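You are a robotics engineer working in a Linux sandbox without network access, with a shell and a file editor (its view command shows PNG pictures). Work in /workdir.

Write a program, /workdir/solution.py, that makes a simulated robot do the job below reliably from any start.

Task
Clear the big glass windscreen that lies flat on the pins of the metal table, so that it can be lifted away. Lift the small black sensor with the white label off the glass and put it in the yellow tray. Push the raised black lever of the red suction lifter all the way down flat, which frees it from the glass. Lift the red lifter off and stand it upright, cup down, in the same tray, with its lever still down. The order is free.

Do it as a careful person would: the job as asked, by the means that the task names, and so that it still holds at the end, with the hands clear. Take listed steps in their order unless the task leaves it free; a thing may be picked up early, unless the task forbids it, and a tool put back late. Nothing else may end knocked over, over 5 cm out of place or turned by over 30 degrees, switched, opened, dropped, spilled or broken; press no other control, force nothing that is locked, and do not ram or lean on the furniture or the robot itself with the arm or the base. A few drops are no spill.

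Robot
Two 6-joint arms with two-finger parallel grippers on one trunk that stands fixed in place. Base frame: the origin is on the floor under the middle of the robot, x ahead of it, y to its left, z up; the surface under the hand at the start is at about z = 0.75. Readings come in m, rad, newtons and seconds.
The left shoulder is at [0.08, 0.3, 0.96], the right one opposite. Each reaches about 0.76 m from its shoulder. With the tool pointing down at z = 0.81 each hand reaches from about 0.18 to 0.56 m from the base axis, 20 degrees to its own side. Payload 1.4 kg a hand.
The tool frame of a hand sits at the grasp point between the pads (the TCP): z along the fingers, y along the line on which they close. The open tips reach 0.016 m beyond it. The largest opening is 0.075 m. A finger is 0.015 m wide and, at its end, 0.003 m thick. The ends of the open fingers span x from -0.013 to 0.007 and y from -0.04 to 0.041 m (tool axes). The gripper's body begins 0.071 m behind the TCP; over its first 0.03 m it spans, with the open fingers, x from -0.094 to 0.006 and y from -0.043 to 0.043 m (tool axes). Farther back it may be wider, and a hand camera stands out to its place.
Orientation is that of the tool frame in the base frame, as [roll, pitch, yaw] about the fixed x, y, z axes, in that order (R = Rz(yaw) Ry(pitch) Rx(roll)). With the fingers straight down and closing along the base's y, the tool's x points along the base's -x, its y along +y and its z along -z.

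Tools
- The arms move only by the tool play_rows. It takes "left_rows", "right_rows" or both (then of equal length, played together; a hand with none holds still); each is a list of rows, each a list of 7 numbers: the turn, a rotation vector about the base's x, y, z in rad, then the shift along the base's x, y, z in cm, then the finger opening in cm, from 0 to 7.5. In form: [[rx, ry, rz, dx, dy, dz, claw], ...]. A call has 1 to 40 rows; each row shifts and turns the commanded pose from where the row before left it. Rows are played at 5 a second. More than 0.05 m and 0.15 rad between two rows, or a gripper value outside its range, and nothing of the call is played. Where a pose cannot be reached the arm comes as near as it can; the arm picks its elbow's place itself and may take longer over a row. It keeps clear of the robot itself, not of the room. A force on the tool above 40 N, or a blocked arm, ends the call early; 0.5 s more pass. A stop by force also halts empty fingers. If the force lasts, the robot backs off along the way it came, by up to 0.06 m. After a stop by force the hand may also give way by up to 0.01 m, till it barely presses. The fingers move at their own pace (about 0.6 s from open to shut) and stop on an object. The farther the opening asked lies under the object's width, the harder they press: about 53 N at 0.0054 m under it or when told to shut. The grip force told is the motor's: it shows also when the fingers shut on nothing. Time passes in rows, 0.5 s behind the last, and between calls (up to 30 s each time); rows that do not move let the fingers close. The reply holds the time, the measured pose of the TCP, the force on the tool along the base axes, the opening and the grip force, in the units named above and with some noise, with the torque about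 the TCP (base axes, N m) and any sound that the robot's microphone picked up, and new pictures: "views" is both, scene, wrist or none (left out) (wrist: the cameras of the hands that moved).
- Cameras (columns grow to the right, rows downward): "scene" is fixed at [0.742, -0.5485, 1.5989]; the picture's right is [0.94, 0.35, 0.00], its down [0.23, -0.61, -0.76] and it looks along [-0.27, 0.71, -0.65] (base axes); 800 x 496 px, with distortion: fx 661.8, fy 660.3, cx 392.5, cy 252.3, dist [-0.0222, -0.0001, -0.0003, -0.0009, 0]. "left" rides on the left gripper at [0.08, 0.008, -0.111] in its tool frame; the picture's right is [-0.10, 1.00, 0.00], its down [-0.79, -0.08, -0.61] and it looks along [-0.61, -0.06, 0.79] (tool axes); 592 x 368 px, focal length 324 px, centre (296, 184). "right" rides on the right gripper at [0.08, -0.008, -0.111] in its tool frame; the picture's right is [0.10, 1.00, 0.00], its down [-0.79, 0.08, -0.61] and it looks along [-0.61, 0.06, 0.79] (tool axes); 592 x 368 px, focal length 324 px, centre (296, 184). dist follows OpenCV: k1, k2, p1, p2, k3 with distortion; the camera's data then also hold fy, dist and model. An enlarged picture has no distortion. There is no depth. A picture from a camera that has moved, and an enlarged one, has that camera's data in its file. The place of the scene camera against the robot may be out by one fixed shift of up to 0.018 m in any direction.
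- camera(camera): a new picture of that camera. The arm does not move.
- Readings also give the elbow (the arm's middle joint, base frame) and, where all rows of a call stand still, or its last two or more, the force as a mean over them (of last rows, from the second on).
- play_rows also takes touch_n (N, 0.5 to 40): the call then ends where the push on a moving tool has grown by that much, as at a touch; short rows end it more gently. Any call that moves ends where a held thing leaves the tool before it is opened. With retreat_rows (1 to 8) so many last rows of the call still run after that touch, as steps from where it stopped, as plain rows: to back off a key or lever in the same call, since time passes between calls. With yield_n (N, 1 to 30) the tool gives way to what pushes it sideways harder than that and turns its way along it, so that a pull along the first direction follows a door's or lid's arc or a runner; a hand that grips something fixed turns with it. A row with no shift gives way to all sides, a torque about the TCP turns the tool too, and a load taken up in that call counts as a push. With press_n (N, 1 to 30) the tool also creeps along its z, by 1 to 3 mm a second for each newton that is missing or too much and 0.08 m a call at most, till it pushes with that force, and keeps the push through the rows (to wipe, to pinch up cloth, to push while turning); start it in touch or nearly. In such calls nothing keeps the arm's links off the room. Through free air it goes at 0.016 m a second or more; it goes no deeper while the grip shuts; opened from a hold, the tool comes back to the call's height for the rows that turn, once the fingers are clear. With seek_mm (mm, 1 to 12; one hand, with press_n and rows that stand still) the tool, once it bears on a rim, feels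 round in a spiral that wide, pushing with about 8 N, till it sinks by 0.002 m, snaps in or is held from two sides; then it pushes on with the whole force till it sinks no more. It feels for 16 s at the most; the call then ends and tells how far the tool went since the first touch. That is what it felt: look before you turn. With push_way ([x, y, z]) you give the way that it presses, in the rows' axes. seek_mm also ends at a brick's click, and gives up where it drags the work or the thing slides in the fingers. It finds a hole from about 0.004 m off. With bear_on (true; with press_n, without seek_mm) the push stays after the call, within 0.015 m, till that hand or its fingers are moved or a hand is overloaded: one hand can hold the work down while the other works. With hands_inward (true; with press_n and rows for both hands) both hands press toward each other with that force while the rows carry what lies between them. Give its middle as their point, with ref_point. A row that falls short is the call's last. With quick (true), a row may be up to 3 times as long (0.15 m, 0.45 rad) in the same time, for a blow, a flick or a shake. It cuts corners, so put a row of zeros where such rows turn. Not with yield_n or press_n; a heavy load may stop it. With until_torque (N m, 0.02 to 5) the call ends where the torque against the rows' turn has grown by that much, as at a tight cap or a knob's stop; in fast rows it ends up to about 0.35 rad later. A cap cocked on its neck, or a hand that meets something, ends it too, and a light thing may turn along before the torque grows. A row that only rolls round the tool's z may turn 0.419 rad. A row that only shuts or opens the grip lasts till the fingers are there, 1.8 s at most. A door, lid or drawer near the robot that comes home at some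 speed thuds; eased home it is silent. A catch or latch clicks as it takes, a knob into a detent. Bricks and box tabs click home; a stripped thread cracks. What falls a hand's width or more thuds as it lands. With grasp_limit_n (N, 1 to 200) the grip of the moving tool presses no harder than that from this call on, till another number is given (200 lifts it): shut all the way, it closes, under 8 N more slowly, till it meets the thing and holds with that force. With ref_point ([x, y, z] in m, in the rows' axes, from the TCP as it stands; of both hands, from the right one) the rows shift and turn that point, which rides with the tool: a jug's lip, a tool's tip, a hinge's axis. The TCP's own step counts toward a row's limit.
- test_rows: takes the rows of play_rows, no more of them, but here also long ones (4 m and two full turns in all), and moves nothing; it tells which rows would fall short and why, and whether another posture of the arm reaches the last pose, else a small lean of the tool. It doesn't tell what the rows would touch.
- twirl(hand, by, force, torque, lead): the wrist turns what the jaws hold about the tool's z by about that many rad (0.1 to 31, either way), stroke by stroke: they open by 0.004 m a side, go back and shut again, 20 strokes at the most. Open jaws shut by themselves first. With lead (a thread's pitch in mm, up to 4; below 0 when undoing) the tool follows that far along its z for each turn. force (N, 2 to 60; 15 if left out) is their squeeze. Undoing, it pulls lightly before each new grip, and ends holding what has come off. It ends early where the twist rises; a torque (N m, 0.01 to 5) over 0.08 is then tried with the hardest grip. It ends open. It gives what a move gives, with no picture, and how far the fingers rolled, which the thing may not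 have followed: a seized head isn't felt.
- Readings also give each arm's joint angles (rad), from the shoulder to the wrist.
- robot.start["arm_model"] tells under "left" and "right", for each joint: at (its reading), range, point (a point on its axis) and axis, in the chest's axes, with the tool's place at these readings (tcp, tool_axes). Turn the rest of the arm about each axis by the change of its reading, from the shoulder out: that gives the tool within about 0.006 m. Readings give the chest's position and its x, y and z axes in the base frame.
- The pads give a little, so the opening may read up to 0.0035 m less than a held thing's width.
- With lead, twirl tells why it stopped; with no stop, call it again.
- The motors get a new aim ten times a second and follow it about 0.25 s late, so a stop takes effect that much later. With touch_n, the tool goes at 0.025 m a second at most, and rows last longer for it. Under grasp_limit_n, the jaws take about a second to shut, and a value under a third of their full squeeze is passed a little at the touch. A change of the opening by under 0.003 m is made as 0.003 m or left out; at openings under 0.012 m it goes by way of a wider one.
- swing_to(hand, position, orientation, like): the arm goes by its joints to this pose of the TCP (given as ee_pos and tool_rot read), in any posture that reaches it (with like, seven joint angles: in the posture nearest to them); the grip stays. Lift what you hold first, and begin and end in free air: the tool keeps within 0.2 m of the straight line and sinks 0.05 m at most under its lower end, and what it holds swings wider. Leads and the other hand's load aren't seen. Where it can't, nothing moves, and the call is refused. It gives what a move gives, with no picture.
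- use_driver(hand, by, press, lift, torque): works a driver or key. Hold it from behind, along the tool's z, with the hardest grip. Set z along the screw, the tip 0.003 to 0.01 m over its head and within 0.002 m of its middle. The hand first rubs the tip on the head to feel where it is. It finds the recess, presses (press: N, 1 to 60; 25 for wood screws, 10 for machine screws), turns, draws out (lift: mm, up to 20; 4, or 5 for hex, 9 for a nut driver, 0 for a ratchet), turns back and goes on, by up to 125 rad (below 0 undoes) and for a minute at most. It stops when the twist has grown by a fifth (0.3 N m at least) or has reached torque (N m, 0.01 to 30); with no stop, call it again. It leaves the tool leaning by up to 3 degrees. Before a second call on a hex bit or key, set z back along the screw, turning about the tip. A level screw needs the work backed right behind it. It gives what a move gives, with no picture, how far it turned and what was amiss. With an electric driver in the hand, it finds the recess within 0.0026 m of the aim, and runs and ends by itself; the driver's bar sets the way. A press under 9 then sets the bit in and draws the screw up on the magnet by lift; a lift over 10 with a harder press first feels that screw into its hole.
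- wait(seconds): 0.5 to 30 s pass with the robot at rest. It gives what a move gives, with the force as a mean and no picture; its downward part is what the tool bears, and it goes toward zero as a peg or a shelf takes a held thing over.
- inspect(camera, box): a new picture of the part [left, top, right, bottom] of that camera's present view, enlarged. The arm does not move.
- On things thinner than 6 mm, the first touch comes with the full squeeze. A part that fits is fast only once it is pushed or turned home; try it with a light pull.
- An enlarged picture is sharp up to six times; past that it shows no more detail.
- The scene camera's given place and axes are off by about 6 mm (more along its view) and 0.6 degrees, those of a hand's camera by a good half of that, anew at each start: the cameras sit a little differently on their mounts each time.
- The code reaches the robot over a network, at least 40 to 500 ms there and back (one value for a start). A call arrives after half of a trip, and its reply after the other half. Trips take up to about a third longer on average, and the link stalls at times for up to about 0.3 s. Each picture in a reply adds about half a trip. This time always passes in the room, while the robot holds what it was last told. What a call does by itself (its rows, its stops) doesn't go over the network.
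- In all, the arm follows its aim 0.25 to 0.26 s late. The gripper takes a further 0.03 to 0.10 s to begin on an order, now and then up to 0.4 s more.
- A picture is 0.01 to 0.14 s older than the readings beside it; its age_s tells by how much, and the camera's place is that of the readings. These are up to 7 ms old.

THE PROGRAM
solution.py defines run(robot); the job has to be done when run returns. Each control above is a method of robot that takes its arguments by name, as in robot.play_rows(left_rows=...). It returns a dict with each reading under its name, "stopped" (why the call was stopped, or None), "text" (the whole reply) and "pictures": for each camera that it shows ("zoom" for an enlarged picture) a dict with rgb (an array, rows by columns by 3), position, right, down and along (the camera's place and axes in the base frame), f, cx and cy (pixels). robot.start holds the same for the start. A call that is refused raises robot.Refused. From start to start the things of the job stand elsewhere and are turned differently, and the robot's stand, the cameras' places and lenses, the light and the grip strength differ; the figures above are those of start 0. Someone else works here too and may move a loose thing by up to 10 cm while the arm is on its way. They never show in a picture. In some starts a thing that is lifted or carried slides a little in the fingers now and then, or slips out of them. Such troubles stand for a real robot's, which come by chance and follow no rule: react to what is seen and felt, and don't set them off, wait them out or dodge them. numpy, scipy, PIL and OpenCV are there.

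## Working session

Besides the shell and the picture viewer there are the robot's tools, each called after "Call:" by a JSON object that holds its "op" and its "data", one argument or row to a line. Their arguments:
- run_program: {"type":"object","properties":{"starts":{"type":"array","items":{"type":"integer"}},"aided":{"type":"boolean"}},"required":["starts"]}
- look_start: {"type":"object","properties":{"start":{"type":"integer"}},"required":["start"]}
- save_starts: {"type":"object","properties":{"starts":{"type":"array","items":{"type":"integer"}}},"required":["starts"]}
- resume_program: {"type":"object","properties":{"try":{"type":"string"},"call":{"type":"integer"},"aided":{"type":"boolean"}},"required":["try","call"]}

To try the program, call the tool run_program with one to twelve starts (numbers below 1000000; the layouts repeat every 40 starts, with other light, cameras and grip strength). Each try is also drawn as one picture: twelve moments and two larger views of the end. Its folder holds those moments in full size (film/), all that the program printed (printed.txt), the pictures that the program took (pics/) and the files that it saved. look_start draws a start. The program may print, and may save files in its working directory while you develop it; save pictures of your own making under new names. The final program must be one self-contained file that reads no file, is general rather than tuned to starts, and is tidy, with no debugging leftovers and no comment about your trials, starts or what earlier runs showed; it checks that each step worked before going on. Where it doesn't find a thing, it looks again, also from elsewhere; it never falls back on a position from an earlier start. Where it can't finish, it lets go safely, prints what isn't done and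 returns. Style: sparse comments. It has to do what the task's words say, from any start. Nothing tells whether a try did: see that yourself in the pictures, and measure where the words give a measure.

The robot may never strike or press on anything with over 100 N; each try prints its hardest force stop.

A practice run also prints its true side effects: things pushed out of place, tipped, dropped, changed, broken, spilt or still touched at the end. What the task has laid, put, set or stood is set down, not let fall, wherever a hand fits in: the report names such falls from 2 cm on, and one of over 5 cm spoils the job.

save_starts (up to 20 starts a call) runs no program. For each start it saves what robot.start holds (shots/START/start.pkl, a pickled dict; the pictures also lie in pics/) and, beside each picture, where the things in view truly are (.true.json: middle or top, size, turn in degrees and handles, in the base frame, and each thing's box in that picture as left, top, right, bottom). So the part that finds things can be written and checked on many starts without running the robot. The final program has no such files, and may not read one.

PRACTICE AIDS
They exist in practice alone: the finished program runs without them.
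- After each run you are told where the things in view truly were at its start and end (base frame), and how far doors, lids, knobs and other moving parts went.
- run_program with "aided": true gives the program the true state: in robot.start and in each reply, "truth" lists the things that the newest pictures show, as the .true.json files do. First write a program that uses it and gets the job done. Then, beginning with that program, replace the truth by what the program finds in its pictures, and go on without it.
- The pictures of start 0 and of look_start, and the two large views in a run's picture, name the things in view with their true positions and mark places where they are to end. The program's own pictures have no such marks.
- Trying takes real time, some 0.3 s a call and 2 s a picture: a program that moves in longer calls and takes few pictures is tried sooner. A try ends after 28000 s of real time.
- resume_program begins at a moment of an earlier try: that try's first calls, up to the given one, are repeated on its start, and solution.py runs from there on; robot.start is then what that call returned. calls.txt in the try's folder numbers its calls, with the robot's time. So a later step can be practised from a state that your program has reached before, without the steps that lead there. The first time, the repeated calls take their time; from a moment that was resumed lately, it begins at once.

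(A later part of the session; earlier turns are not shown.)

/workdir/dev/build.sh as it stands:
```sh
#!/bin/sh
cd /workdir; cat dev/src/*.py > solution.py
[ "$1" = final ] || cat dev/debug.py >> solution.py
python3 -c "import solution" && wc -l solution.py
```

Call:
{"op": "run_program", "data": {
  "starts": [40,120,160,200,280,80,274,39],
  "aided": true
}}

```text
start 40: the program ran to its end; ended at 466 s after 187 calls; force stops 0; side effects: none; picture: runs/048_start40/film.png
truly, at the start (base frame, m): rain sensor middle [0.784, -0.043, 0.98], turned 12.0 degrees; kit tray top [0.369, 0.077, 0.754], turned -63.0 degrees; red lifter lever middle [0.704, 0.106, 1.014], turned to 51.9 degrees (shut 0.0, open 52.0); suction lifter middle [0.72, 0.106, 1.005], turned -90.0 degrees; near stop roller middle [0.594, -0.19, 0.901], turned to 0.0 degrees (shut 0.0, open 360.0); kit tray middle [0.369, 0.077, 0.767], turned -63.0 degrees; far stop roller middle [0.594, -0.56, 0.901], turned to 0.0 degrees (shut 0.0, open 360.0)
truly, at the end (base frame, m): rain sensor middle [0.314, 0.122, 0.765], turned 129.0 degrees; kit tray top [0.371, 0.078, 0.754], turned -63.0 degrees; red lifter lever middle [0.361, 0.045, 0.791], turned to -0.0 degrees (shut 0.0, open 52.0); suction lifter middle [0.387, 0.053, 0.802], turned -72.0 degrees; far stop roller middle [0.594, -0.56, 0.901], turned to 0.0 degrees (shut 0.0, open 360.0)
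truly, parts that move: red lifter lever turns from 0 (shut) to 52 (open) degrees: 51.9 at the start, -0 to 51.9 on the way, -0 at the end; near stop roller turns from 0 (shut) to 360 (open) degrees: 0 at the start, 0 to 0 on the way, 0 at the end; far stop roller turns from 0 (shut) to 360 (open) degrees: 0 at the start, 0 to 0 on the way, 0 at the end; glass feeler slides from 0 (shut) to 25 (open) mm: 10.8 at the start, 10.8 to 10.8 on the way, 10.8 at the end
Done.
calls 187 time 465.7 cpu 66

start 120: the program ran to its end; ended at 567 s after 190 calls; force stops 0; side effects: none; picture: runs/048_start120/film.png
truly, at the start (base frame, m): rain sensor middle [0.784, -0.043, 0.98], turned 12.0 degrees; kit tray top [0.369, 0.077, 0.754], turned -63.0 degrees; red lifter lever middle [0.704, 0.106, 1.014], turned to 51.9 degrees (shut 0.0, open 52.0); suction lifter middle [0.72, 0.106, 1.005], turned -90.0 degrees; near stop roller middle [0.594, -0.19, 0.901], turned to 0.0 degrees (shut 0.0, open 360.0); kit tray middle [0.369, 0.077, 0.767], turned -63.0 degrees; far stop roller middle [0.594, -0.56, 0.901], turned to 0.0 degrees (shut 0.0, open 360.0)
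truly, at the end (base frame, m): rain sensor middle [0.363, 0.156, 0.765], turned 103.0 degrees; kit tray top [0.369, 0.084, 0.754], turned -64.0 degrees; red lifter lever middle [0.349, 0.049, 0.791], turned to -0.0 degrees (shut 0.0, open 52.0); suction lifter middle [0.373, 0.06, 0.802], turned -67.0 degrees; far stop roller middle [0.594, -0.56, 0.901], turned to 0.0 degrees (shut 0.0, open 360.0)
truly, parts that move: red lifter lever turns from 0 (shut) to 52 (open) degrees: 51.9 at the start, -0 to 51.9 on the way, -0 at the end; near stop roller turns from 0 (shut) to 360 (open) degrees: 0 at the start, 0 to 0 on the way, 0 at the end; far stop roller turns from 0 (shut) to 360 (open) degrees: 0 at the start, 0 to 0 on the way, 0 at the end; glass feeler slides from 0 (shut) to 25 (open) mm: 10.8 at the start, 10.8 to 10.8 on the way, 10.8 at the end
Setback: the tray has moved, or what the hand holds.
Setback: the tray has moved, or what the hand holds.
Done.
calls 190 time 566.0 cpu 95

start 160: the program ran to its end; ended at 452 s after 178 calls; force stops 0; side effects: none; picture: runs/048_start160/film.png
truly, at the start (base frame, m): rain sensor middle [0.784, -0.043, 0.98], turned 12.0 degrees; kit tray top [0.369, 0.077, 0.754], turned -63.0 degrees; red lifter lever middle [0.704, 0.106, 1.014], turned to 51.9 degrees (shut 0.0, open 52.0); suction lifter middle [0.72, 0.106, 1.005], turned -90.0 degrees; near stop roller middle [0.594, -0.19, 0.901], turned to 0.0 degrees (shut 0.0, open 360.0); kit tray middle [0.369, 0.077, 0.767], turned -63.0 degrees; far stop roller middle [0.594, -0.56, 0.901], turned to 0.0 degrees (shut 0.0, open 360.0)
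truly, at the end (base frame, m): rain sensor middle [0.315, 0.122, 0.765], turned 132.0 degrees; kit tray top [0.37, 0.078, 0.754], turned -63.0 degrees; red lifter lever middle [0.366, 0.044, 0.791], turned to -0.0 degrees (shut 0.0, open 52.0); suction lifter middle [0.386, 0.062, 0.802], turned -48.0 degrees
truly, parts that move: red lifter lever turns from 0 (shut) to 52 (open) degrees: 51.9 at the start, -0 to 51.9 on the way, -0 at the end; near stop roller turns from 0 (shut) to 360 (open) degrees: 0 at the start, 0 to 0 on the way, 0 at the end; far stop roller turns from 0 (shut) to 360 (open) degrees: 0 at the start, 0 to 0 on the way, 0 at the end; glass feeler slides from 0 (shut) to 25 (open) mm: 10.8 at the start, 10.8 to 10.8 on the way, 10.8 at the end
Done.
calls 178 time 451.8 cpu 65

start 200: the program ran to its end; ended at 440 s after 183 calls; force stops 0; side effects: none; picture: runs/048_start200/film.png
truly, at the start (base frame, m): rain sensor middle [0.784, -0.043, 0.98], turned 12.0 degrees; kit tray top [0.369, 0.077, 0.754], turned -63.0 degrees; red lifter lever middle [0.704, 0.106, 1.014], turned to 51.9 degrees (shut 0.0, open 52.0); suction lifter middle [0.72, 0.106, 1.005], turned -90.0 degrees; near stop roller middle [0.594, -0.19, 0.901], turned to 0.0 degrees (shut 0.0, open 360.0); kit tray middle [0.369, 0.077, 0.767], turned -63.0 degrees; far stop roller middle [0.594, -0.56, 0.901], turned to 0.0 degrees (shut 0.0, open 360.0)
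truly, at the end (base frame, m): rain sensor middle [0.318, 0.112, 0.765], turned 52.0 degrees; kit tray top [0.372, 0.077, 0.754], turned -63.0 degrees; red lifter lever middle [0.363, 0.047, 0.791], turned to -0.0 degrees (shut 0.0, open 52.0); suction lifter middle [0.389, 0.055, 0.802], turned -72.0 degrees; far stop roller middle [0.594, -0.56, 0.901], turned to 0.0 degrees (shut 0.0, open 360.0)
truly, parts that move: red lifter lever turns from 0 (shut) to 52 (open) degrees: 51.9 at the start, -0 to 51.9 on the way, -0 at the end; near stop roller turns from 0 (shut) to 360 (open) degrees: 0 at the start, 0 to 0 on the way, 0 at the end; far stop roller turns from 0 (shut) to 360 (open) degrees: 0 at the start, 0 to 0 on the way, 0 at the end
Done.
calls 183 time 439.6 cpu 67

start 280: the program ran to its end; ended at 501 s after 188 calls; force stops 0; side effects: none; picture: runs/048_start280/film.png
truly, at the start (base frame, m): rain sensor middle [0.784, -0.043, 0.98], turned 12.0 degrees; kit tray top [0.369, 0.077, 0.754], turned -63.0 degrees; red lifter lever middle [0.704, 0.106, 1.014], turned to 51.9 degrees (shut 0.0, open 52.0); suction lifter middle [0.72, 0.106, 1.005], turned -90.0 degrees; near stop roller middle [0.594, -0.19, 0.901], turned to 0.0 degrees (shut 0.0, open 360.0); kit tray middle [0.369, 0.077, 0.767], turned -63.0 degrees; far stop roller middle [0.594, -0.56, 0.901], turned to 0.0 degrees (shut 0.0, open 360.0)
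truly, at the end (base frame, m): rain sensor middle [0.317, 0.114, 0.765], turned 136.0 degrees; kit tray top [0.373, 0.076, 0.754], turned -63.0 degrees; red lifter lever middle [0.367, 0.051, 0.791], turned to -0.0 degrees (shut 0.0, open 52.0); suction lifter middle [0.393, 0.056, 0.802], turned -79.0 degrees; far stop roller middle [0.594, -0.56, 0.901], turned to 0.0 degrees (shut 0.0, open 360.0)
truly, parts that move: red lifter lever turns from 0 (shut) to 52 (open) degrees: 51.9 at the start, -0 to 51.9 on the way, -0 at the end; near stop roller turns from 0 (shut) to 360 (open) degrees: 0 at the start, 0 to 0 on the way, 0 at the end; far stop roller turns from 0 (shut) to 360 (open) degrees: 0 at the start, 0 to 0 on the way, 0 at the end; glass feeler slides from 0 (shut) to 25 (open) mm: 10.8 at the start, 10.8 to 10.8 on the way, 10.8 at the end
Done.
calls 188 time 500.4 cpu 85

start 80: the program ran to its end; ended at 543 s after 200 calls; force stops 0; side effects: none; picture: runs/048_start80/film.png
truly, at the start (base frame, m): rain sensor middle [0.784, -0.043, 0.98], turned 12.0 degrees; kit tray top [0.369, 0.077, 0.754], turned -63.0 degrees; red lifter lever middle [0.704, 0.106, 1.014], turned to 51.9 degrees (shut 0.0, open 52.0); suction lifter middle [0.72, 0.106, 1.005], turned -90.0 degrees; near stop roller middle [0.594, -0.19, 0.901], turned to 0.0 degrees (shut 0.0, open 360.0); kit tray middle [0.369, 0.077, 0.767], turned -63.0 degrees; far stop roller middle [0.594, -0.56, 0.901], turned to 0.0 degrees (shut 0.0, open 360.0)
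truly, at the end (base frame, m): rain sensor middle [0.313, 0.108, 0.765], turned 51.0 degrees; kit tray top [0.371, 0.076, 0.754], turned -63.0 degrees; red lifter lever middle [0.363, 0.044, 0.791], turned to -0.0 degrees (shut 0.0, open 52.0); suction lifter middle [0.389, 0.053, 0.802], turned -71.0 degrees
truly, parts that move: red lifter lever turns from 0 (shut) to 52 (open) degrees: 51.9 at the start, -0 to 51.9 on the way, -0 at the end; near stop roller turns from 0 (shut) to 360 (open) degrees: 0 at the start, 0 to 0 on the way, 0 at the end; far stop roller turns from 0 (shut) to 360 (open) degrees: 0 at the start, 0 to 0 on the way, 0 at the end; glass feeler slides from 0 (shut) to 25 (open) mm: 10.8 at the start, 10.8 to 10.8 on the way, 10.8 at the end
Done.
calls 200 time 542.6 cpu 72

start 274: the program ran to its end; ended at 446 s after 175 calls; force stops 0; side effects: none; picture: runs/048_start274/film.png
truly, at the start (base frame, m): rain sensor middle [0.774, 0.028, 0.978], turned 74.0 degrees; kit tray top [0.366, 0.103, 0.754], turned -9.0 degrees; red lifter lever middle [0.654, 0.156, 1.014], turned to 51.9 degrees (shut 0.0, open 52.0); suction lifter middle [0.67, 0.156, 1.005], turned -90.0 degrees; near stop roller middle [0.544, -0.14, 0.901], turned to 0.0 degrees (shut 0.0, open 360.0); kit tray middle [0.366, 0.103, 0.767], turned -9.0 degrees; far stop roller middle [0.544, -0.51, 0.901], turned to 0.0 degrees (shut 0.0, open 360.0); glass feeler middle [0.79, 0.47, 0.88], slid to 0.0108 (shut 0.0, open 0.025)
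truly, at the end (base frame, m): rain sensor middle [0.315, 0.147, 0.765], turned -22.0 degrees; kit tray top [0.368, 0.102, 0.754], turned -9.0 degrees; red lifter lever middle [0.368, 0.091, 0.791], turned to -0.0 degrees (shut 0.0, open 52.0); suction lifter middle [0.395, 0.091, 0.802], turned -90.0 degrees; far stop roller middle [0.544, -0.51, 0.901], turned to 0.0 degrees (shut 0.0, open 360.0)
truly, parts that move: red lifter lever turns from 0 (shut) to 52 (open) degrees: 51.9 at the start, -0 to 51.9 on the way, -0 at the end; near stop roller turns from 0 (shut) to 360 (open) degrees: 0 at the start, 0 to 0 on the way, 0 at the end; far stop roller turns from 0 (shut) to 360 (open) degrees: 0 at the start, 0 to 0 on the way, 0 at the end; glass feeler slides from 0 (shut) to 25 (open) mm: 10.8 at the start, 10.8 to 10.8 on the way, 10.8 at the end
Done.
calls 175 time 445.4 cpu 83

start 39: the program ran to its end; ended at 386 s after 155 calls; force stops 0; side effects: none; picture: runs/048_start39/film.png
truly, at the start (base frame, m): rain sensor middle [0.773, -0.189, 0.985], turned 112.0 degrees; kit tray top [0.339, 0.136, 0.754], turned 99.0 degrees; red lifter lever middle [0.654, 0.056, 1.014], turned to 51.9 degrees (shut 0.0, open 52.0); suction lifter middle [0.67, 0.056, 1.005], turned -90.0 degrees; near stop roller middle [0.544, -0.24, 0.901], turned to 0.0 degrees (shut 0.0, open 360.0); kit tray middle [0.339, 0.136, 0.767], turned 99.0 degrees; glass feeler middle [0.79, 0.37, 0.88], slid to 0.0108 (shut 0.0, open 0.025)
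truly, at the end (base frame, m): rain sensor middle [0.373, 0.202, 0.765], turned 163.0 degrees; kit tray top [0.343, 0.136, 0.754], turned 100.0 degrees; red lifter lever middle [0.32, 0.102, 0.791], turned to -0.0 degrees (shut 0.0, open 52.0); suction lifter middle [0.346, 0.108, 0.802], turned -78.0 degrees; far stop roller middle [0.544, -0.61, 0.901], turned to 0.0 degrees (shut 0.0, open 360.0)
truly, parts that move: red lifter lever turns from 0 (shut) to 52 (open) degrees: 51.9 at the start, -0 to 51.9 on the way, -0 at the end; near stop roller turns from 0 (shut) to 360 (open) degrees: 0 at the start, 0 to 0 on the way, 0 at the end; glass feeler slides from 0 (shut) to 25 (open) mm: 10.8 at the start, 10.8 to 10.8 on the way, 10.8 at the end; far stop roller turns from 0 (shut) to 360 (open) degrees: 0 at the start, 0 to 0 on the way, 0 at the end
Done.
calls 155 time 385.9 cpu 49
```

View /workdir/runs/048_start120/film.png

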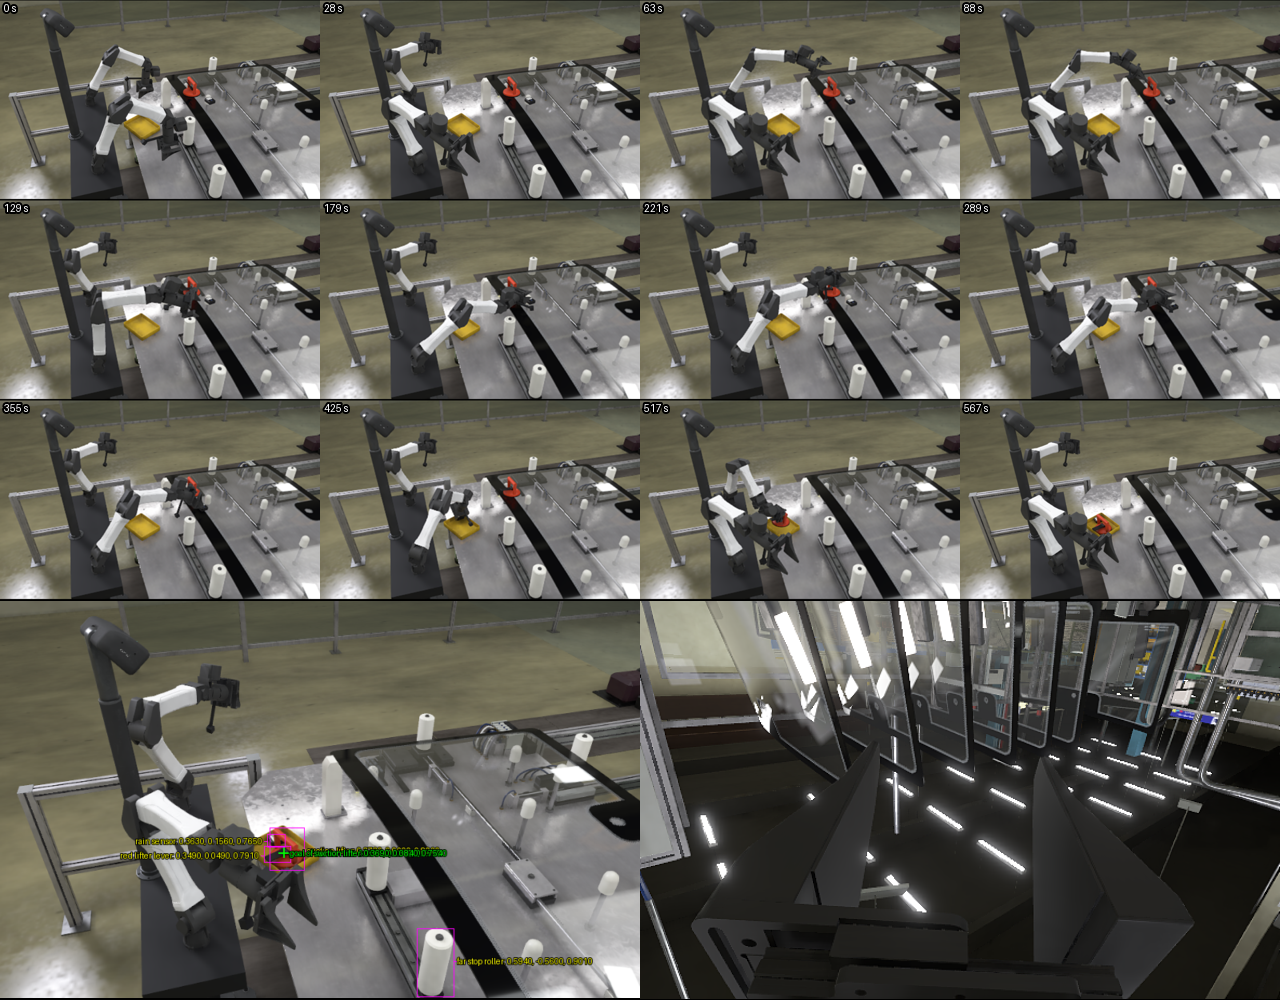

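```bash
cd /workdir && dev/build.sh final && awk 'length>120{print FILENAME": "FNR}' solution.py; cp solution.py dev/solution_v9.py; rm -rf dev/src_v9; cp -r dev/src dev/src_v9
```

```text
1767 solution.py
```

Call:
{"op": "run_program", "data": {
  "starts": [401,402,403,404,405,406,407,408,409,410,411,412]
}}

```text
start 401: the program ran to its end; ended at 318 s after 134 calls; force stops 0; side effects: none; picture: runs/049_start401/film.png
truly, at the start (base frame, m): rain sensor middle [0.616, -0.092, 0.983], turned 46.0 degrees; kit tray top [0.427, 0.05, 0.754], turned 15.0 degrees; red lifter lever middle [0.604, 0.106, 1.014], turned to 51.9 degrees (shut 0.0, open 52.0); suction lifter middle [0.62, 0.106, 1.005], turned -90.0 degrees; near stop roller middle [0.494, -0.19, 0.901], turned to 0.0 degrees (shut 0.0, open 360.0); far stop roller middle [0.494, -0.56, 0.901], turned to 0.0 degrees (shut 0.0, open 360.0); kit tray middle [0.427, 0.05, 0.767], turned 15.0 degrees
truly, at the end (base frame, m): rain sensor middle [0.368, 0.079, 0.765], turned 172.0 degrees; kit tray top [0.428, 0.051, 0.754], turned 14.0 degrees; red lifter lever middle [0.433, 0.043, 0.791], turned to -0.0 degrees (shut 0.0, open 52.0); suction lifter middle [0.46, 0.047, 0.802], turned -81.0 degrees; far stop roller middle [0.494, -0.56, 0.901], turned to 0.0 degrees (shut 0.0, open 360.0)
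truly, parts that move: red lifter lever turns from 0 (shut) to 52 (open) degrees: 51.9 at the start, -0 to 51.9 on the way, -0 at the end; near stop roller turns from 0 (shut) to 360 (open) degrees: 0 at the start, 0 to 0 on the way, 0 at the end; far stop roller turns from 0 (shut) to 360 (open) degrees: 0 at the start, 0 to 0 on the way, 0 at the end
Setback: the tray has moved, or what the hand holds.
Done.

start 402: the program ran to its end; ended at 412 s after 163 calls; force stops 0; side effects: none; picture: runs/049_start402/film.png
truly, at the start (base frame, m): rain sensor middle [0.689, -0.125, 0.982], turned 113.0 degrees; kit tray top [0.306, 0.012, 0.754], turned -8.0 degrees; red lifter lever middle [0.554, 0.056, 1.014], turned to 51.9 degrees (shut 0.0, open 52.0); suction lifter middle [0.57, 0.056, 1.005], turned -90.0 degrees; near stop roller middle [0.444, -0.24, 0.901], turned to 0.0 degrees (shut 0.0, open 360.0); kit tray middle [0.306, 0.012, 0.767], turned -8.0 degrees; far stop roller middle [0.444, -0.61, 0.901], turned to 0.0 degrees (shut 0.0, open 360.0)
truly, at the end (base frame, m): rain sensor middle [0.243, -0.015, 0.765], turned -163.0 degrees; kit tray top [0.307, 0.011, 0.754], turned -8.0 degrees; red lifter lever middle [0.307, 0.006, 0.791], turned to -0.0 degrees (shut 0.0, open 52.0); suction lifter middle [0.334, 0.013, 0.802], turned -76.0 degrees; far stop roller middle [0.444, -0.61, 0.901], turned to 0.0 degrees (shut 0.0, open 360.0); near stop roller middle [0.444, -0.24, 0.901], turned to 0.0 degrees (shut 0.0, open 360.0)
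truly, parts that move: red lifter lever turns from 0 (shut) to 52 (open) degrees: 51.9 at the start, 0 to 51.9 on the way, -0 at the end; near stop roller turns from 0 (shut) to 360 (open) degrees: 0 at the start, 0 to 0 on the way, 0 at the end; far stop roller turns from 0 (shut) to 360 (open) degrees: 0 at the start, 0 to 0 on the way, 0 at the end
Setback: the right arm had to stop (stopped in row 7 (right hand): the held thing left the tool; the commanded pose is now the measured one).
Setback: the tray has moved, or what the hand holds.
Done.

start 403: the program ran to its end; ended at 266 s after 124 calls; force stops 0; side effects: none; picture: runs/049_start403/film.png
truly, at the start (base frame, m): rain sensor middle [0.498, -0.595, 0.984], turned 113.0 degrees; kit tray top [0.338, -0.165, 0.754], turned 37.0 degrees; red lifter lever middle [0.573, -0.352, 1.014], turned to 51.9 degrees (shut 0.0, open 52.0); suction lifter middle [0.584, -0.364, 1.005], turned -135.0 degrees; near stop roller middle [0.286, -0.484, 0.901], turned to 0.0 degrees (shut 0.0, open 360.0); far stop roller middle [0.024, -0.745, 0.901], turned to 0.0 degrees (shut 0.0, open 360.0)
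truly, at the end (base frame, m): rain sensor middle [0.41, -0.149, 0.765], turned -153.0 degrees; red lifter lever middle [0.307, -0.157, 0.791], turned to -0.0 degrees (shut 0.0, open 52.0); suction lifter middle [0.323, -0.178, 0.802], turned -142.0 degrees; near stop roller middle [0.286, -0.484, 0.901], turned to 0.0 degrees (shut 0.0, open 360.0); far stop roller middle [0.024, -0.745, 0.901], turned to 0.0 degrees (shut 0.0, open 360.0); black-edged windscreen middle [0.554, -0.899, 0.937], turned 135.0 degrees
truly, parts that move: red lifter lever turns from 0 (shut) to 52 (open) degrees: 51.9 at the start, 0 to 51.9 on the way, -0 at the end; near stop roller turns from 0 (shut) to 360 (open) degrees: 0 at the start, 0 to 0 on the way, 0 at the end; far stop roller turns from 0 (shut) to 360 (open) degrees: 0 at the start, 0 to 0 on the way, 0 at the end; glass feeler slides from 0 (shut) to 25 (open) mm: 10.8 at the start, 10.8 to 10.8 on the way, 10.8 at the end
Done.

start 404: the program ran to its end; ended at 273 s after 140 calls; force stops 0; side effects: none; picture: runs/049_start404/film.png
truly, at the start (base frame, m): rain sensor middle [0.413, -0.598, 0.984], turned -34.0 degrees; kit tray top [0.395, -0.04, 0.754], turned -51.0 degrees; red lifter lever middle [0.503, -0.352, 1.014], turned to 51.9 degrees (shut 0.0, open 52.0); suction lifter middle [0.513, -0.364, 1.005], turned -135.0 degrees; near stop roller middle [0.215, -0.484, 0.901], turned to 0.0 degrees (shut 0.0, open 360.0); kit tray middle [0.395, -0.04, 0.767], turned -51.0 degrees
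truly, at the end (base frame, m): rain sensor middle [0.451, -0.083, 0.765], turned -51.0 degrees; kit tray top [0.396, -0.039, 0.754], turned -51.0 degrees; red lifter lever middle [0.361, -0.036, 0.791], turned to -0.0 degrees (shut 0.0, open 52.0); suction lifter middle [0.382, -0.019, 0.802], turned -53.0 degrees; near stop roller middle [0.215, -0.484, 0.901], turned to 0.0 degrees (shut 0.0, open 360.0); black-edged windscreen middle [0.483, -0.899, 0.937], turned 135.0 degrees; far stop roller middle [-0.047, -0.745, 0.901], turned to 0.0 degrees (shut 0.0, open 360.0)
truly, parts that move: red lifter lever turns from 0 (shut) to 52 (open) degrees: 51.9 at the start, 0 to 51.9 on the way, -0 at the end; near stop roller turns from 0 (shut) to 360 (open) degrees: 0 at the start, 0 to 0 on the way, 0 at the end; far stop roller turns from 0 (shut) to 360 (open) degrees: 0 at the start, 0 to 0 on the way, 0 at the end; glass feeler slides from 0 (shut) to 25 (open) mm: 10.8 at the start, 10.8 to 10.8 on the way, 10.8 at the end
Done.

start 405: the program ran to its end; ended at 397 s after 166 calls; force stops 0; side effects: none; picture: runs/049_start405/film.png
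truly, at the start (base frame, m): rain sensor middle [0.674, -0.148, 0.983], turned 49.0 degrees; kit tray top [0.429, 0.039, 0.754], turned 49.0 degrees; red lifter lever middle [0.604, 0.056, 1.014], turned to 51.9 degrees (shut 0.0, open 52.0); suction lifter middle [0.62, 0.056, 1.005], turned -90.0 degrees; near stop roller middle [0.494, -0.24, 0.901], turned to 0.0 degrees (shut 0.0, open 360.0); kit tray middle [0.429, 0.039, 0.767], turned 49.0 degrees; far stop roller middle [0.494, -0.61, 0.901], turned to 0.0 degrees (shut 0.0, open 360.0)
truly, at the end (base frame, m): rain sensor middle [0.441, 0.11, 0.765], turned 75.0 degrees; kit tray top [0.431, 0.039, 0.754], turned 49.0 degrees; red lifter lever middle [0.403, 0.03, 0.791], turned to -0.0 degrees (shut 0.0, open 52.0); suction lifter middle [0.426, 0.016, 0.802], turned -122.0 degrees; far stop roller middle [0.494, -0.61, 0.901], turned to 0.0 degrees (shut 0.0, open 360.0)
truly, parts that move: red lifter lever turns from 0 (shut) to 52 (open) degrees: 51.9 at the start, 0 to 51.9 on the way, -0 at the end; near stop roller turns from 0 (shut) to 360 (open) degrees: 0 at the start, 0 to 0 on the way, 0 at the end; far stop roller turns from 0 (shut) to 360 (open) degrees: 0 at the start, 0 to 0 on the way, 0 at the end
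Setback: the right arm had to stop (stopped in row 8 (right hand): the held thing left the tool; the commanded pose is now the measured one).
Done.

start 406: the program ran to its end; ended at 404 s after 166 calls; force stops 0; side effects: none; picture: runs/049_start406/film.png
truly, at the start (base frame, m): rain sensor middle [0.711, -0.119, 0.984], turned 31.0 degrees; kit tray top [0.296, 0.306, 0.754], turned 21.0 degrees; red lifter lever middle [0.604, 0.106, 1.014], turned to 51.9 degrees (shut 0.0, open 52.0); suction lifter middle [0.62, 0.106, 1.005], turned -90.0 degrees; kit tray middle [0.296, 0.306, 0.767], turned 21.0 degrees; near stop roller middle [0.494, -0.19, 0.901], turned to 0.0 degrees (shut 0.0, open 360.0)
truly, at the end (base frame, m): rain sensor middle [0.344, 0.359, 0.765], turned 41.0 degrees; kit tray top [0.296, 0.307, 0.754], turned 21.0 degrees; red lifter lever middle [0.274, 0.282, 0.791], turned to -0.0 degrees (shut 0.0, open 52.0); suction lifter middle [0.28, 0.308, 0.802], turned -12.0 degrees
truly, parts that move: red lifter lever turns from 0 (shut) to 52 (open) degrees: 51.9 at the start, 0 to 51.9 on the way, -0 at the end; near stop roller turns from 0 (shut) to 360 (open) degrees: 0 at the start, 0 to 0 on the way, 0 at the end; far stop roller turns from 0 (shut) to 360 (open) degrees: 0 at the start, 0 to 0 on the way, 0 at the end; glass feeler slides from 0 (shut) to 25 (open) mm: 10.8 at the start, 10.8 to 10.8 on the way, 10.8 at the end
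Done.

start 407: the program ran to its end; ended at 272 s after 113 calls; force stops 0; side effects: none; picture: runs/049_start407/film.png
truly, at the start (base frame, m): rain sensor middle [0.426, -0.519, 0.981], turned 15.0 degrees; kit tray top [0.351, -0.177, 0.754], turned 172.0 degrees; red lifter lever middle [0.503, -0.352, 1.014], turned to 51.9 degrees (shut 0.0, open 52.0); suction lifter middle [0.513, -0.364, 1.005], turned -135.0 degrees; near stop roller middle [0.215, -0.484, 0.901], turned to 2.4 degrees (shut 0.0, open 360.0)
truly, at the end (base frame, m): rain sensor middle [0.419, -0.198, 0.765], turned -8.0 degrees; kit tray top [0.354, -0.176, 0.754], turned 172.0 degrees; red lifter lever middle [0.305, -0.173, 0.791], turned to -0.0 degrees (shut 0.0, open 52.0); suction lifter middle [0.332, -0.177, 0.802], turned -98.0 degrees; near stop roller middle [0.215, -0.484, 0.901], turned to 2.4 degrees (shut 0.0, open 360.0); black-edged windscreen middle [0.483, -0.899, 0.937], turned 135.0 degrees
truly, parts that move: red lifter lever turns from 0 (shut) to 52 (open) degrees: 51.9 at the start, 0 to 51.9 on the way, -0 at the end; near stop roller turns from 0 (shut) to 360 (open) degrees: 2.4 at the start, 2.4 to 2.4 on the way, 2.4 at the end; glass feeler slides from 0 (shut) to 25 (open) mm: 10.8 at the start, 10.8 to 10.8 on the way, 10.8 at the end
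Done.

start 408: the program ran to its end; ended at 267 s after 124 calls; force stops 0; side effects: none; picture: runs/049_start408/film.png
truly, at the start (base frame, m): rain sensor middle [0.637, -0.07, 0.981], turned 150.0 degrees; kit tray top [0.393, 0.033, 0.754], turned 79.0 degrees; red lifter lever middle [0.654, 0.106, 1.014], turned to 51.9 degrees (shut 0.0, open 52.0); suction lifter middle [0.67, 0.106, 1.005], turned -90.0 degrees; near stop roller middle [0.544, -0.19, 0.901], turned to 0.0 degrees (shut 0.0, open 360.0); kit tray middle [0.393, 0.033, 0.767], turned 79.0 degrees; far stop roller middle [0.544, -0.56, 0.901], turned to 0.0 degrees (shut 0.0, open 360.0)
truly, at the end (base frame, m): rain sensor middle [0.419, -0.042, 0.765], turned -104.0 degrees; kit tray top [0.399, 0.027, 0.754], turned 78.0 degrees; red lifter lever middle [0.382, 0.046, 0.791], turned to -0.0 degrees (shut 0.0, open 52.0); suction lifter middle [0.408, 0.05, 0.802], turned -82.0 degrees; far stop roller middle [0.544, -0.56, 0.901], turned to 0.0 degrees (shut 0.0, open 360.0)
truly, parts that move: red lifter lever turns from 0 (shut) to 52 (open) degrees: 51.9 at the start, -0 to 51.9 on the way, -0 at the end; near stop roller turns from 0 (shut) to 360 (open) degrees: 0 at the start, 0 to 0 on the way, 0 at the end; far stop roller turns from 0 (shut) to 360 (open) degrees: 0 at the start, 0 to 0 on the way, 0 at the end; glass feeler slides from 0 (shut) to 25 (open) mm: 10.8 at the start, 10.8 to 10.8 on the way, 10.8 at the end
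Done.

start 409: the program ran to its end; ended at 388 s after 149 calls; force stops 0; side effects: none; picture: runs/049_start409/film.png
truly, at the start (base frame, m): rain sensor middle [0.673, -0.112, 0.983], turned -76.0 degrees; kit tray top [0.347, -0.077, 0.754], turned -76.0 degrees; red lifter lever middle [0.604, 0.106, 1.014], turned to 51.9 degrees (shut 0.0, open 52.0); suction lifter middle [0.62, 0.106, 1.005], turned -90.0 degrees; near stop roller middle [0.494, -0.19, 0.901], turned to 0.0 degrees (shut 0.0, open 360.0); kit tray middle [0.347, -0.077, 0.767], turned -76.0 degrees; far stop roller middle [0.494, -0.56, 0.901], turned to 0.0 degrees (shut 0.0, open 360.0)
truly, at the end (base frame, m): rain sensor middle [0.305, -0.02, 0.765], turned -53.0 degrees; kit tray top [0.349, -0.075, 0.754], turned -77.0 degrees; red lifter lever middle [0.337, -0.104, 0.791], turned to -0.0 degrees (shut 0.0, open 52.0); suction lifter middle [0.364, -0.102, 0.802], turned -85.0 degrees; far stop roller middle [0.494, -0.56, 0.901], turned to 0.0 degrees (shut 0.0, open 360.0)
truly, parts that move: red lifter lever turns from 0 (shut) to 52 (open) degrees: 51.9 at the start, 0 to 51.9 on the way, -0 at the end; near stop roller turns from 0 (shut) to 360 (open) degrees: 0 at the start, 0 to 0 on the way, 0 at the end; far stop roller turns from 0 (shut) to 360 (open) degrees: 0 at the start, 0 to 0 on the way, 0 at the end
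Done.

start 410: the program ran to its end; ended at 375 s after 157 calls; force stops 0; side effects: none; picture: runs/049_start410/film.png
truly, at the start (base frame, m): rain sensor middle [0.775, -0.146, 0.983], turned 123.0 degrees; kit tray top [0.349, -0.053, 0.754], turned -87.0 degrees; red lifter lever middle [0.654, 0.056, 1.014], turned to 51.9 degrees (shut 0.0, open 52.0); suction lifter middle [0.67, 0.056, 1.005], turned -90.0 degrees; near stop roller middle [0.544, -0.24, 0.901], turned to 0.0 degrees (shut 0.0, open 360.0); kit tray middle [0.349, -0.053, 0.767], turned -87.0 degrees; far stop roller middle [0.544, -0.61, 0.901], turned to 0.0 degrees (shut 0.0, open 360.0)
truly, at the end (base frame, m): rain sensor middle [0.317, 0.007, 0.765], turned 112.0 degrees; kit tray top [0.351, -0.054, 0.754], turned -87.0 degrees; red lifter lever middle [0.332, -0.08, 0.791], turned to -0.0 degrees (shut 0.0, open 52.0); suction lifter middle [0.358, -0.08, 0.802], turned -90.0 degrees; far stop roller middle [0.544, -0.61, 0.901], turned to 0.0 degrees (shut 0.0, open 360.0)
truly, parts that move: red lifter lever turns from 0 (shut) to 52 (open) degrees: 51.9 at the start, -0 to 51.9 on the way, -0 at the end; near stop roller turns from 0 (shut) to 360 (open) degrees: 0 at the start, 0 to 0 on the way, 0 at the end; far stop roller turns from 0 (shut) to 360 (open) degrees: 0 at the start, 0 to 0 on the way, 0 at the end; glass feeler slides from 0 (shut) to 25 (open) mm: 10.8 at the start, 10.8 to 10.8 on the way, 10.8 at the end
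Done.

start 411: the program ran to its end; ended at 280 s after 141 calls; force stops 0; side effects: none; picture: runs/049_start411/film.png
truly, at the start (base frame, m): rain sensor middle [0.636, -0.149, 0.985], turned 173.0 degrees; kit tray top [0.364, 0.184, 0.754], turned 158.0 degrees; red lifter lever middle [0.604, 0.106, 1.014], turned to 51.9 degrees (shut 0.0, open 52.0); suction lifter middle [0.62, 0.106, 1.005], turned -90.0 degrees; near stop roller middle [0.494, -0.19, 0.901], turned to 0.0 degrees (shut 0.0, open 360.0); kit tray middle [0.364, 0.184, 0.767], turned 158.0 degrees
truly, at the end (base frame, m): rain sensor middle [0.398, 0.122, 0.765], turned -134.0 degrees; kit tray top [0.365, 0.181, 0.754], turned 156.0 degrees; red lifter lever middle [0.333, 0.179, 0.791], turned to -0.0 degrees (shut 0.0, open 52.0); suction lifter middle [0.345, 0.203, 0.802], turned -26.0 degrees
truly, parts that move: red lifter lever turns from 0 (shut) to 52 (open) degrees: 51.9 at the start, 0 to 51.9 on the way, -0 at the end; near stop roller turns from 0 (shut) to 360 (open) degrees: 0 at the start, 0 to 0 on the way, 0 at the end; glass feeler slides from 0 (shut) to 25 (open) mm: 10.8 at the start, 10.8 to 10.8 on the way, 10.8 at the end
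Done.

start 412: the program ran to its end; ended at 336 s after 138 calls; force stops 0; side effects: none; picture: runs/049_start412/film.png
truly, at the start (base frame, m): rain sensor middle [0.698, -0.09, 0.982], turned 139.0 degrees; kit tray top [0.439, -0.052, 0.754], turned 59.0 degrees; red lifter lever middle [0.654, 0.106, 1.014], turned to 51.9 degrees (shut 0.0, open 52.0); suction lifter middle [0.67, 0.106, 1.005], turned -90.0 degrees; near stop roller middle [0.544, -0.19, 0.901], turned to 0.0 degrees (shut 0.0, open 360.0); kit tray middle [0.439, -0.052, 0.767], turned 59.0 degrees; far stop roller middle [0.544, -0.56, 0.901], turned to 0.0 degrees (shut 0.0, open 360.0)
truly, at the end (base frame, m): rain sensor middle [0.446, 0.019, 0.765], turned 81.0 degrees; kit tray top [0.442, -0.053, 0.754], turned 60.0 degrees; red lifter lever middle [0.415, -0.07, 0.791], turned to -0.0 degrees (shut 0.0, open 52.0); suction lifter middle [0.441, -0.079, 0.802], turned -111.0 degrees; far stop roller middle [0.544, -0.56, 0.901], turned to 0.0 degrees (shut 0.0, open 360.0)
truly, parts that move: red lifter lever turns from 0 (shut) to 52 (open) degrees: 51.9 at the start, -0 to 51.9 on the way, -0 at the end; near stop roller turns from 0 (shut) to 360 (open) degrees: 0 at the start, 0 to 0 on the way, 0 at the end; far stop roller turns from 0 (shut) to 360 (open) degrees: 0 at the start, 0 to 0 on the way, 0 at the end; glass feeler slides from 0 (shut) to 25 (open) mm: 10.8 at the start, 10.8 to 10.8 on the way, 10.8 at the end
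Done.
```

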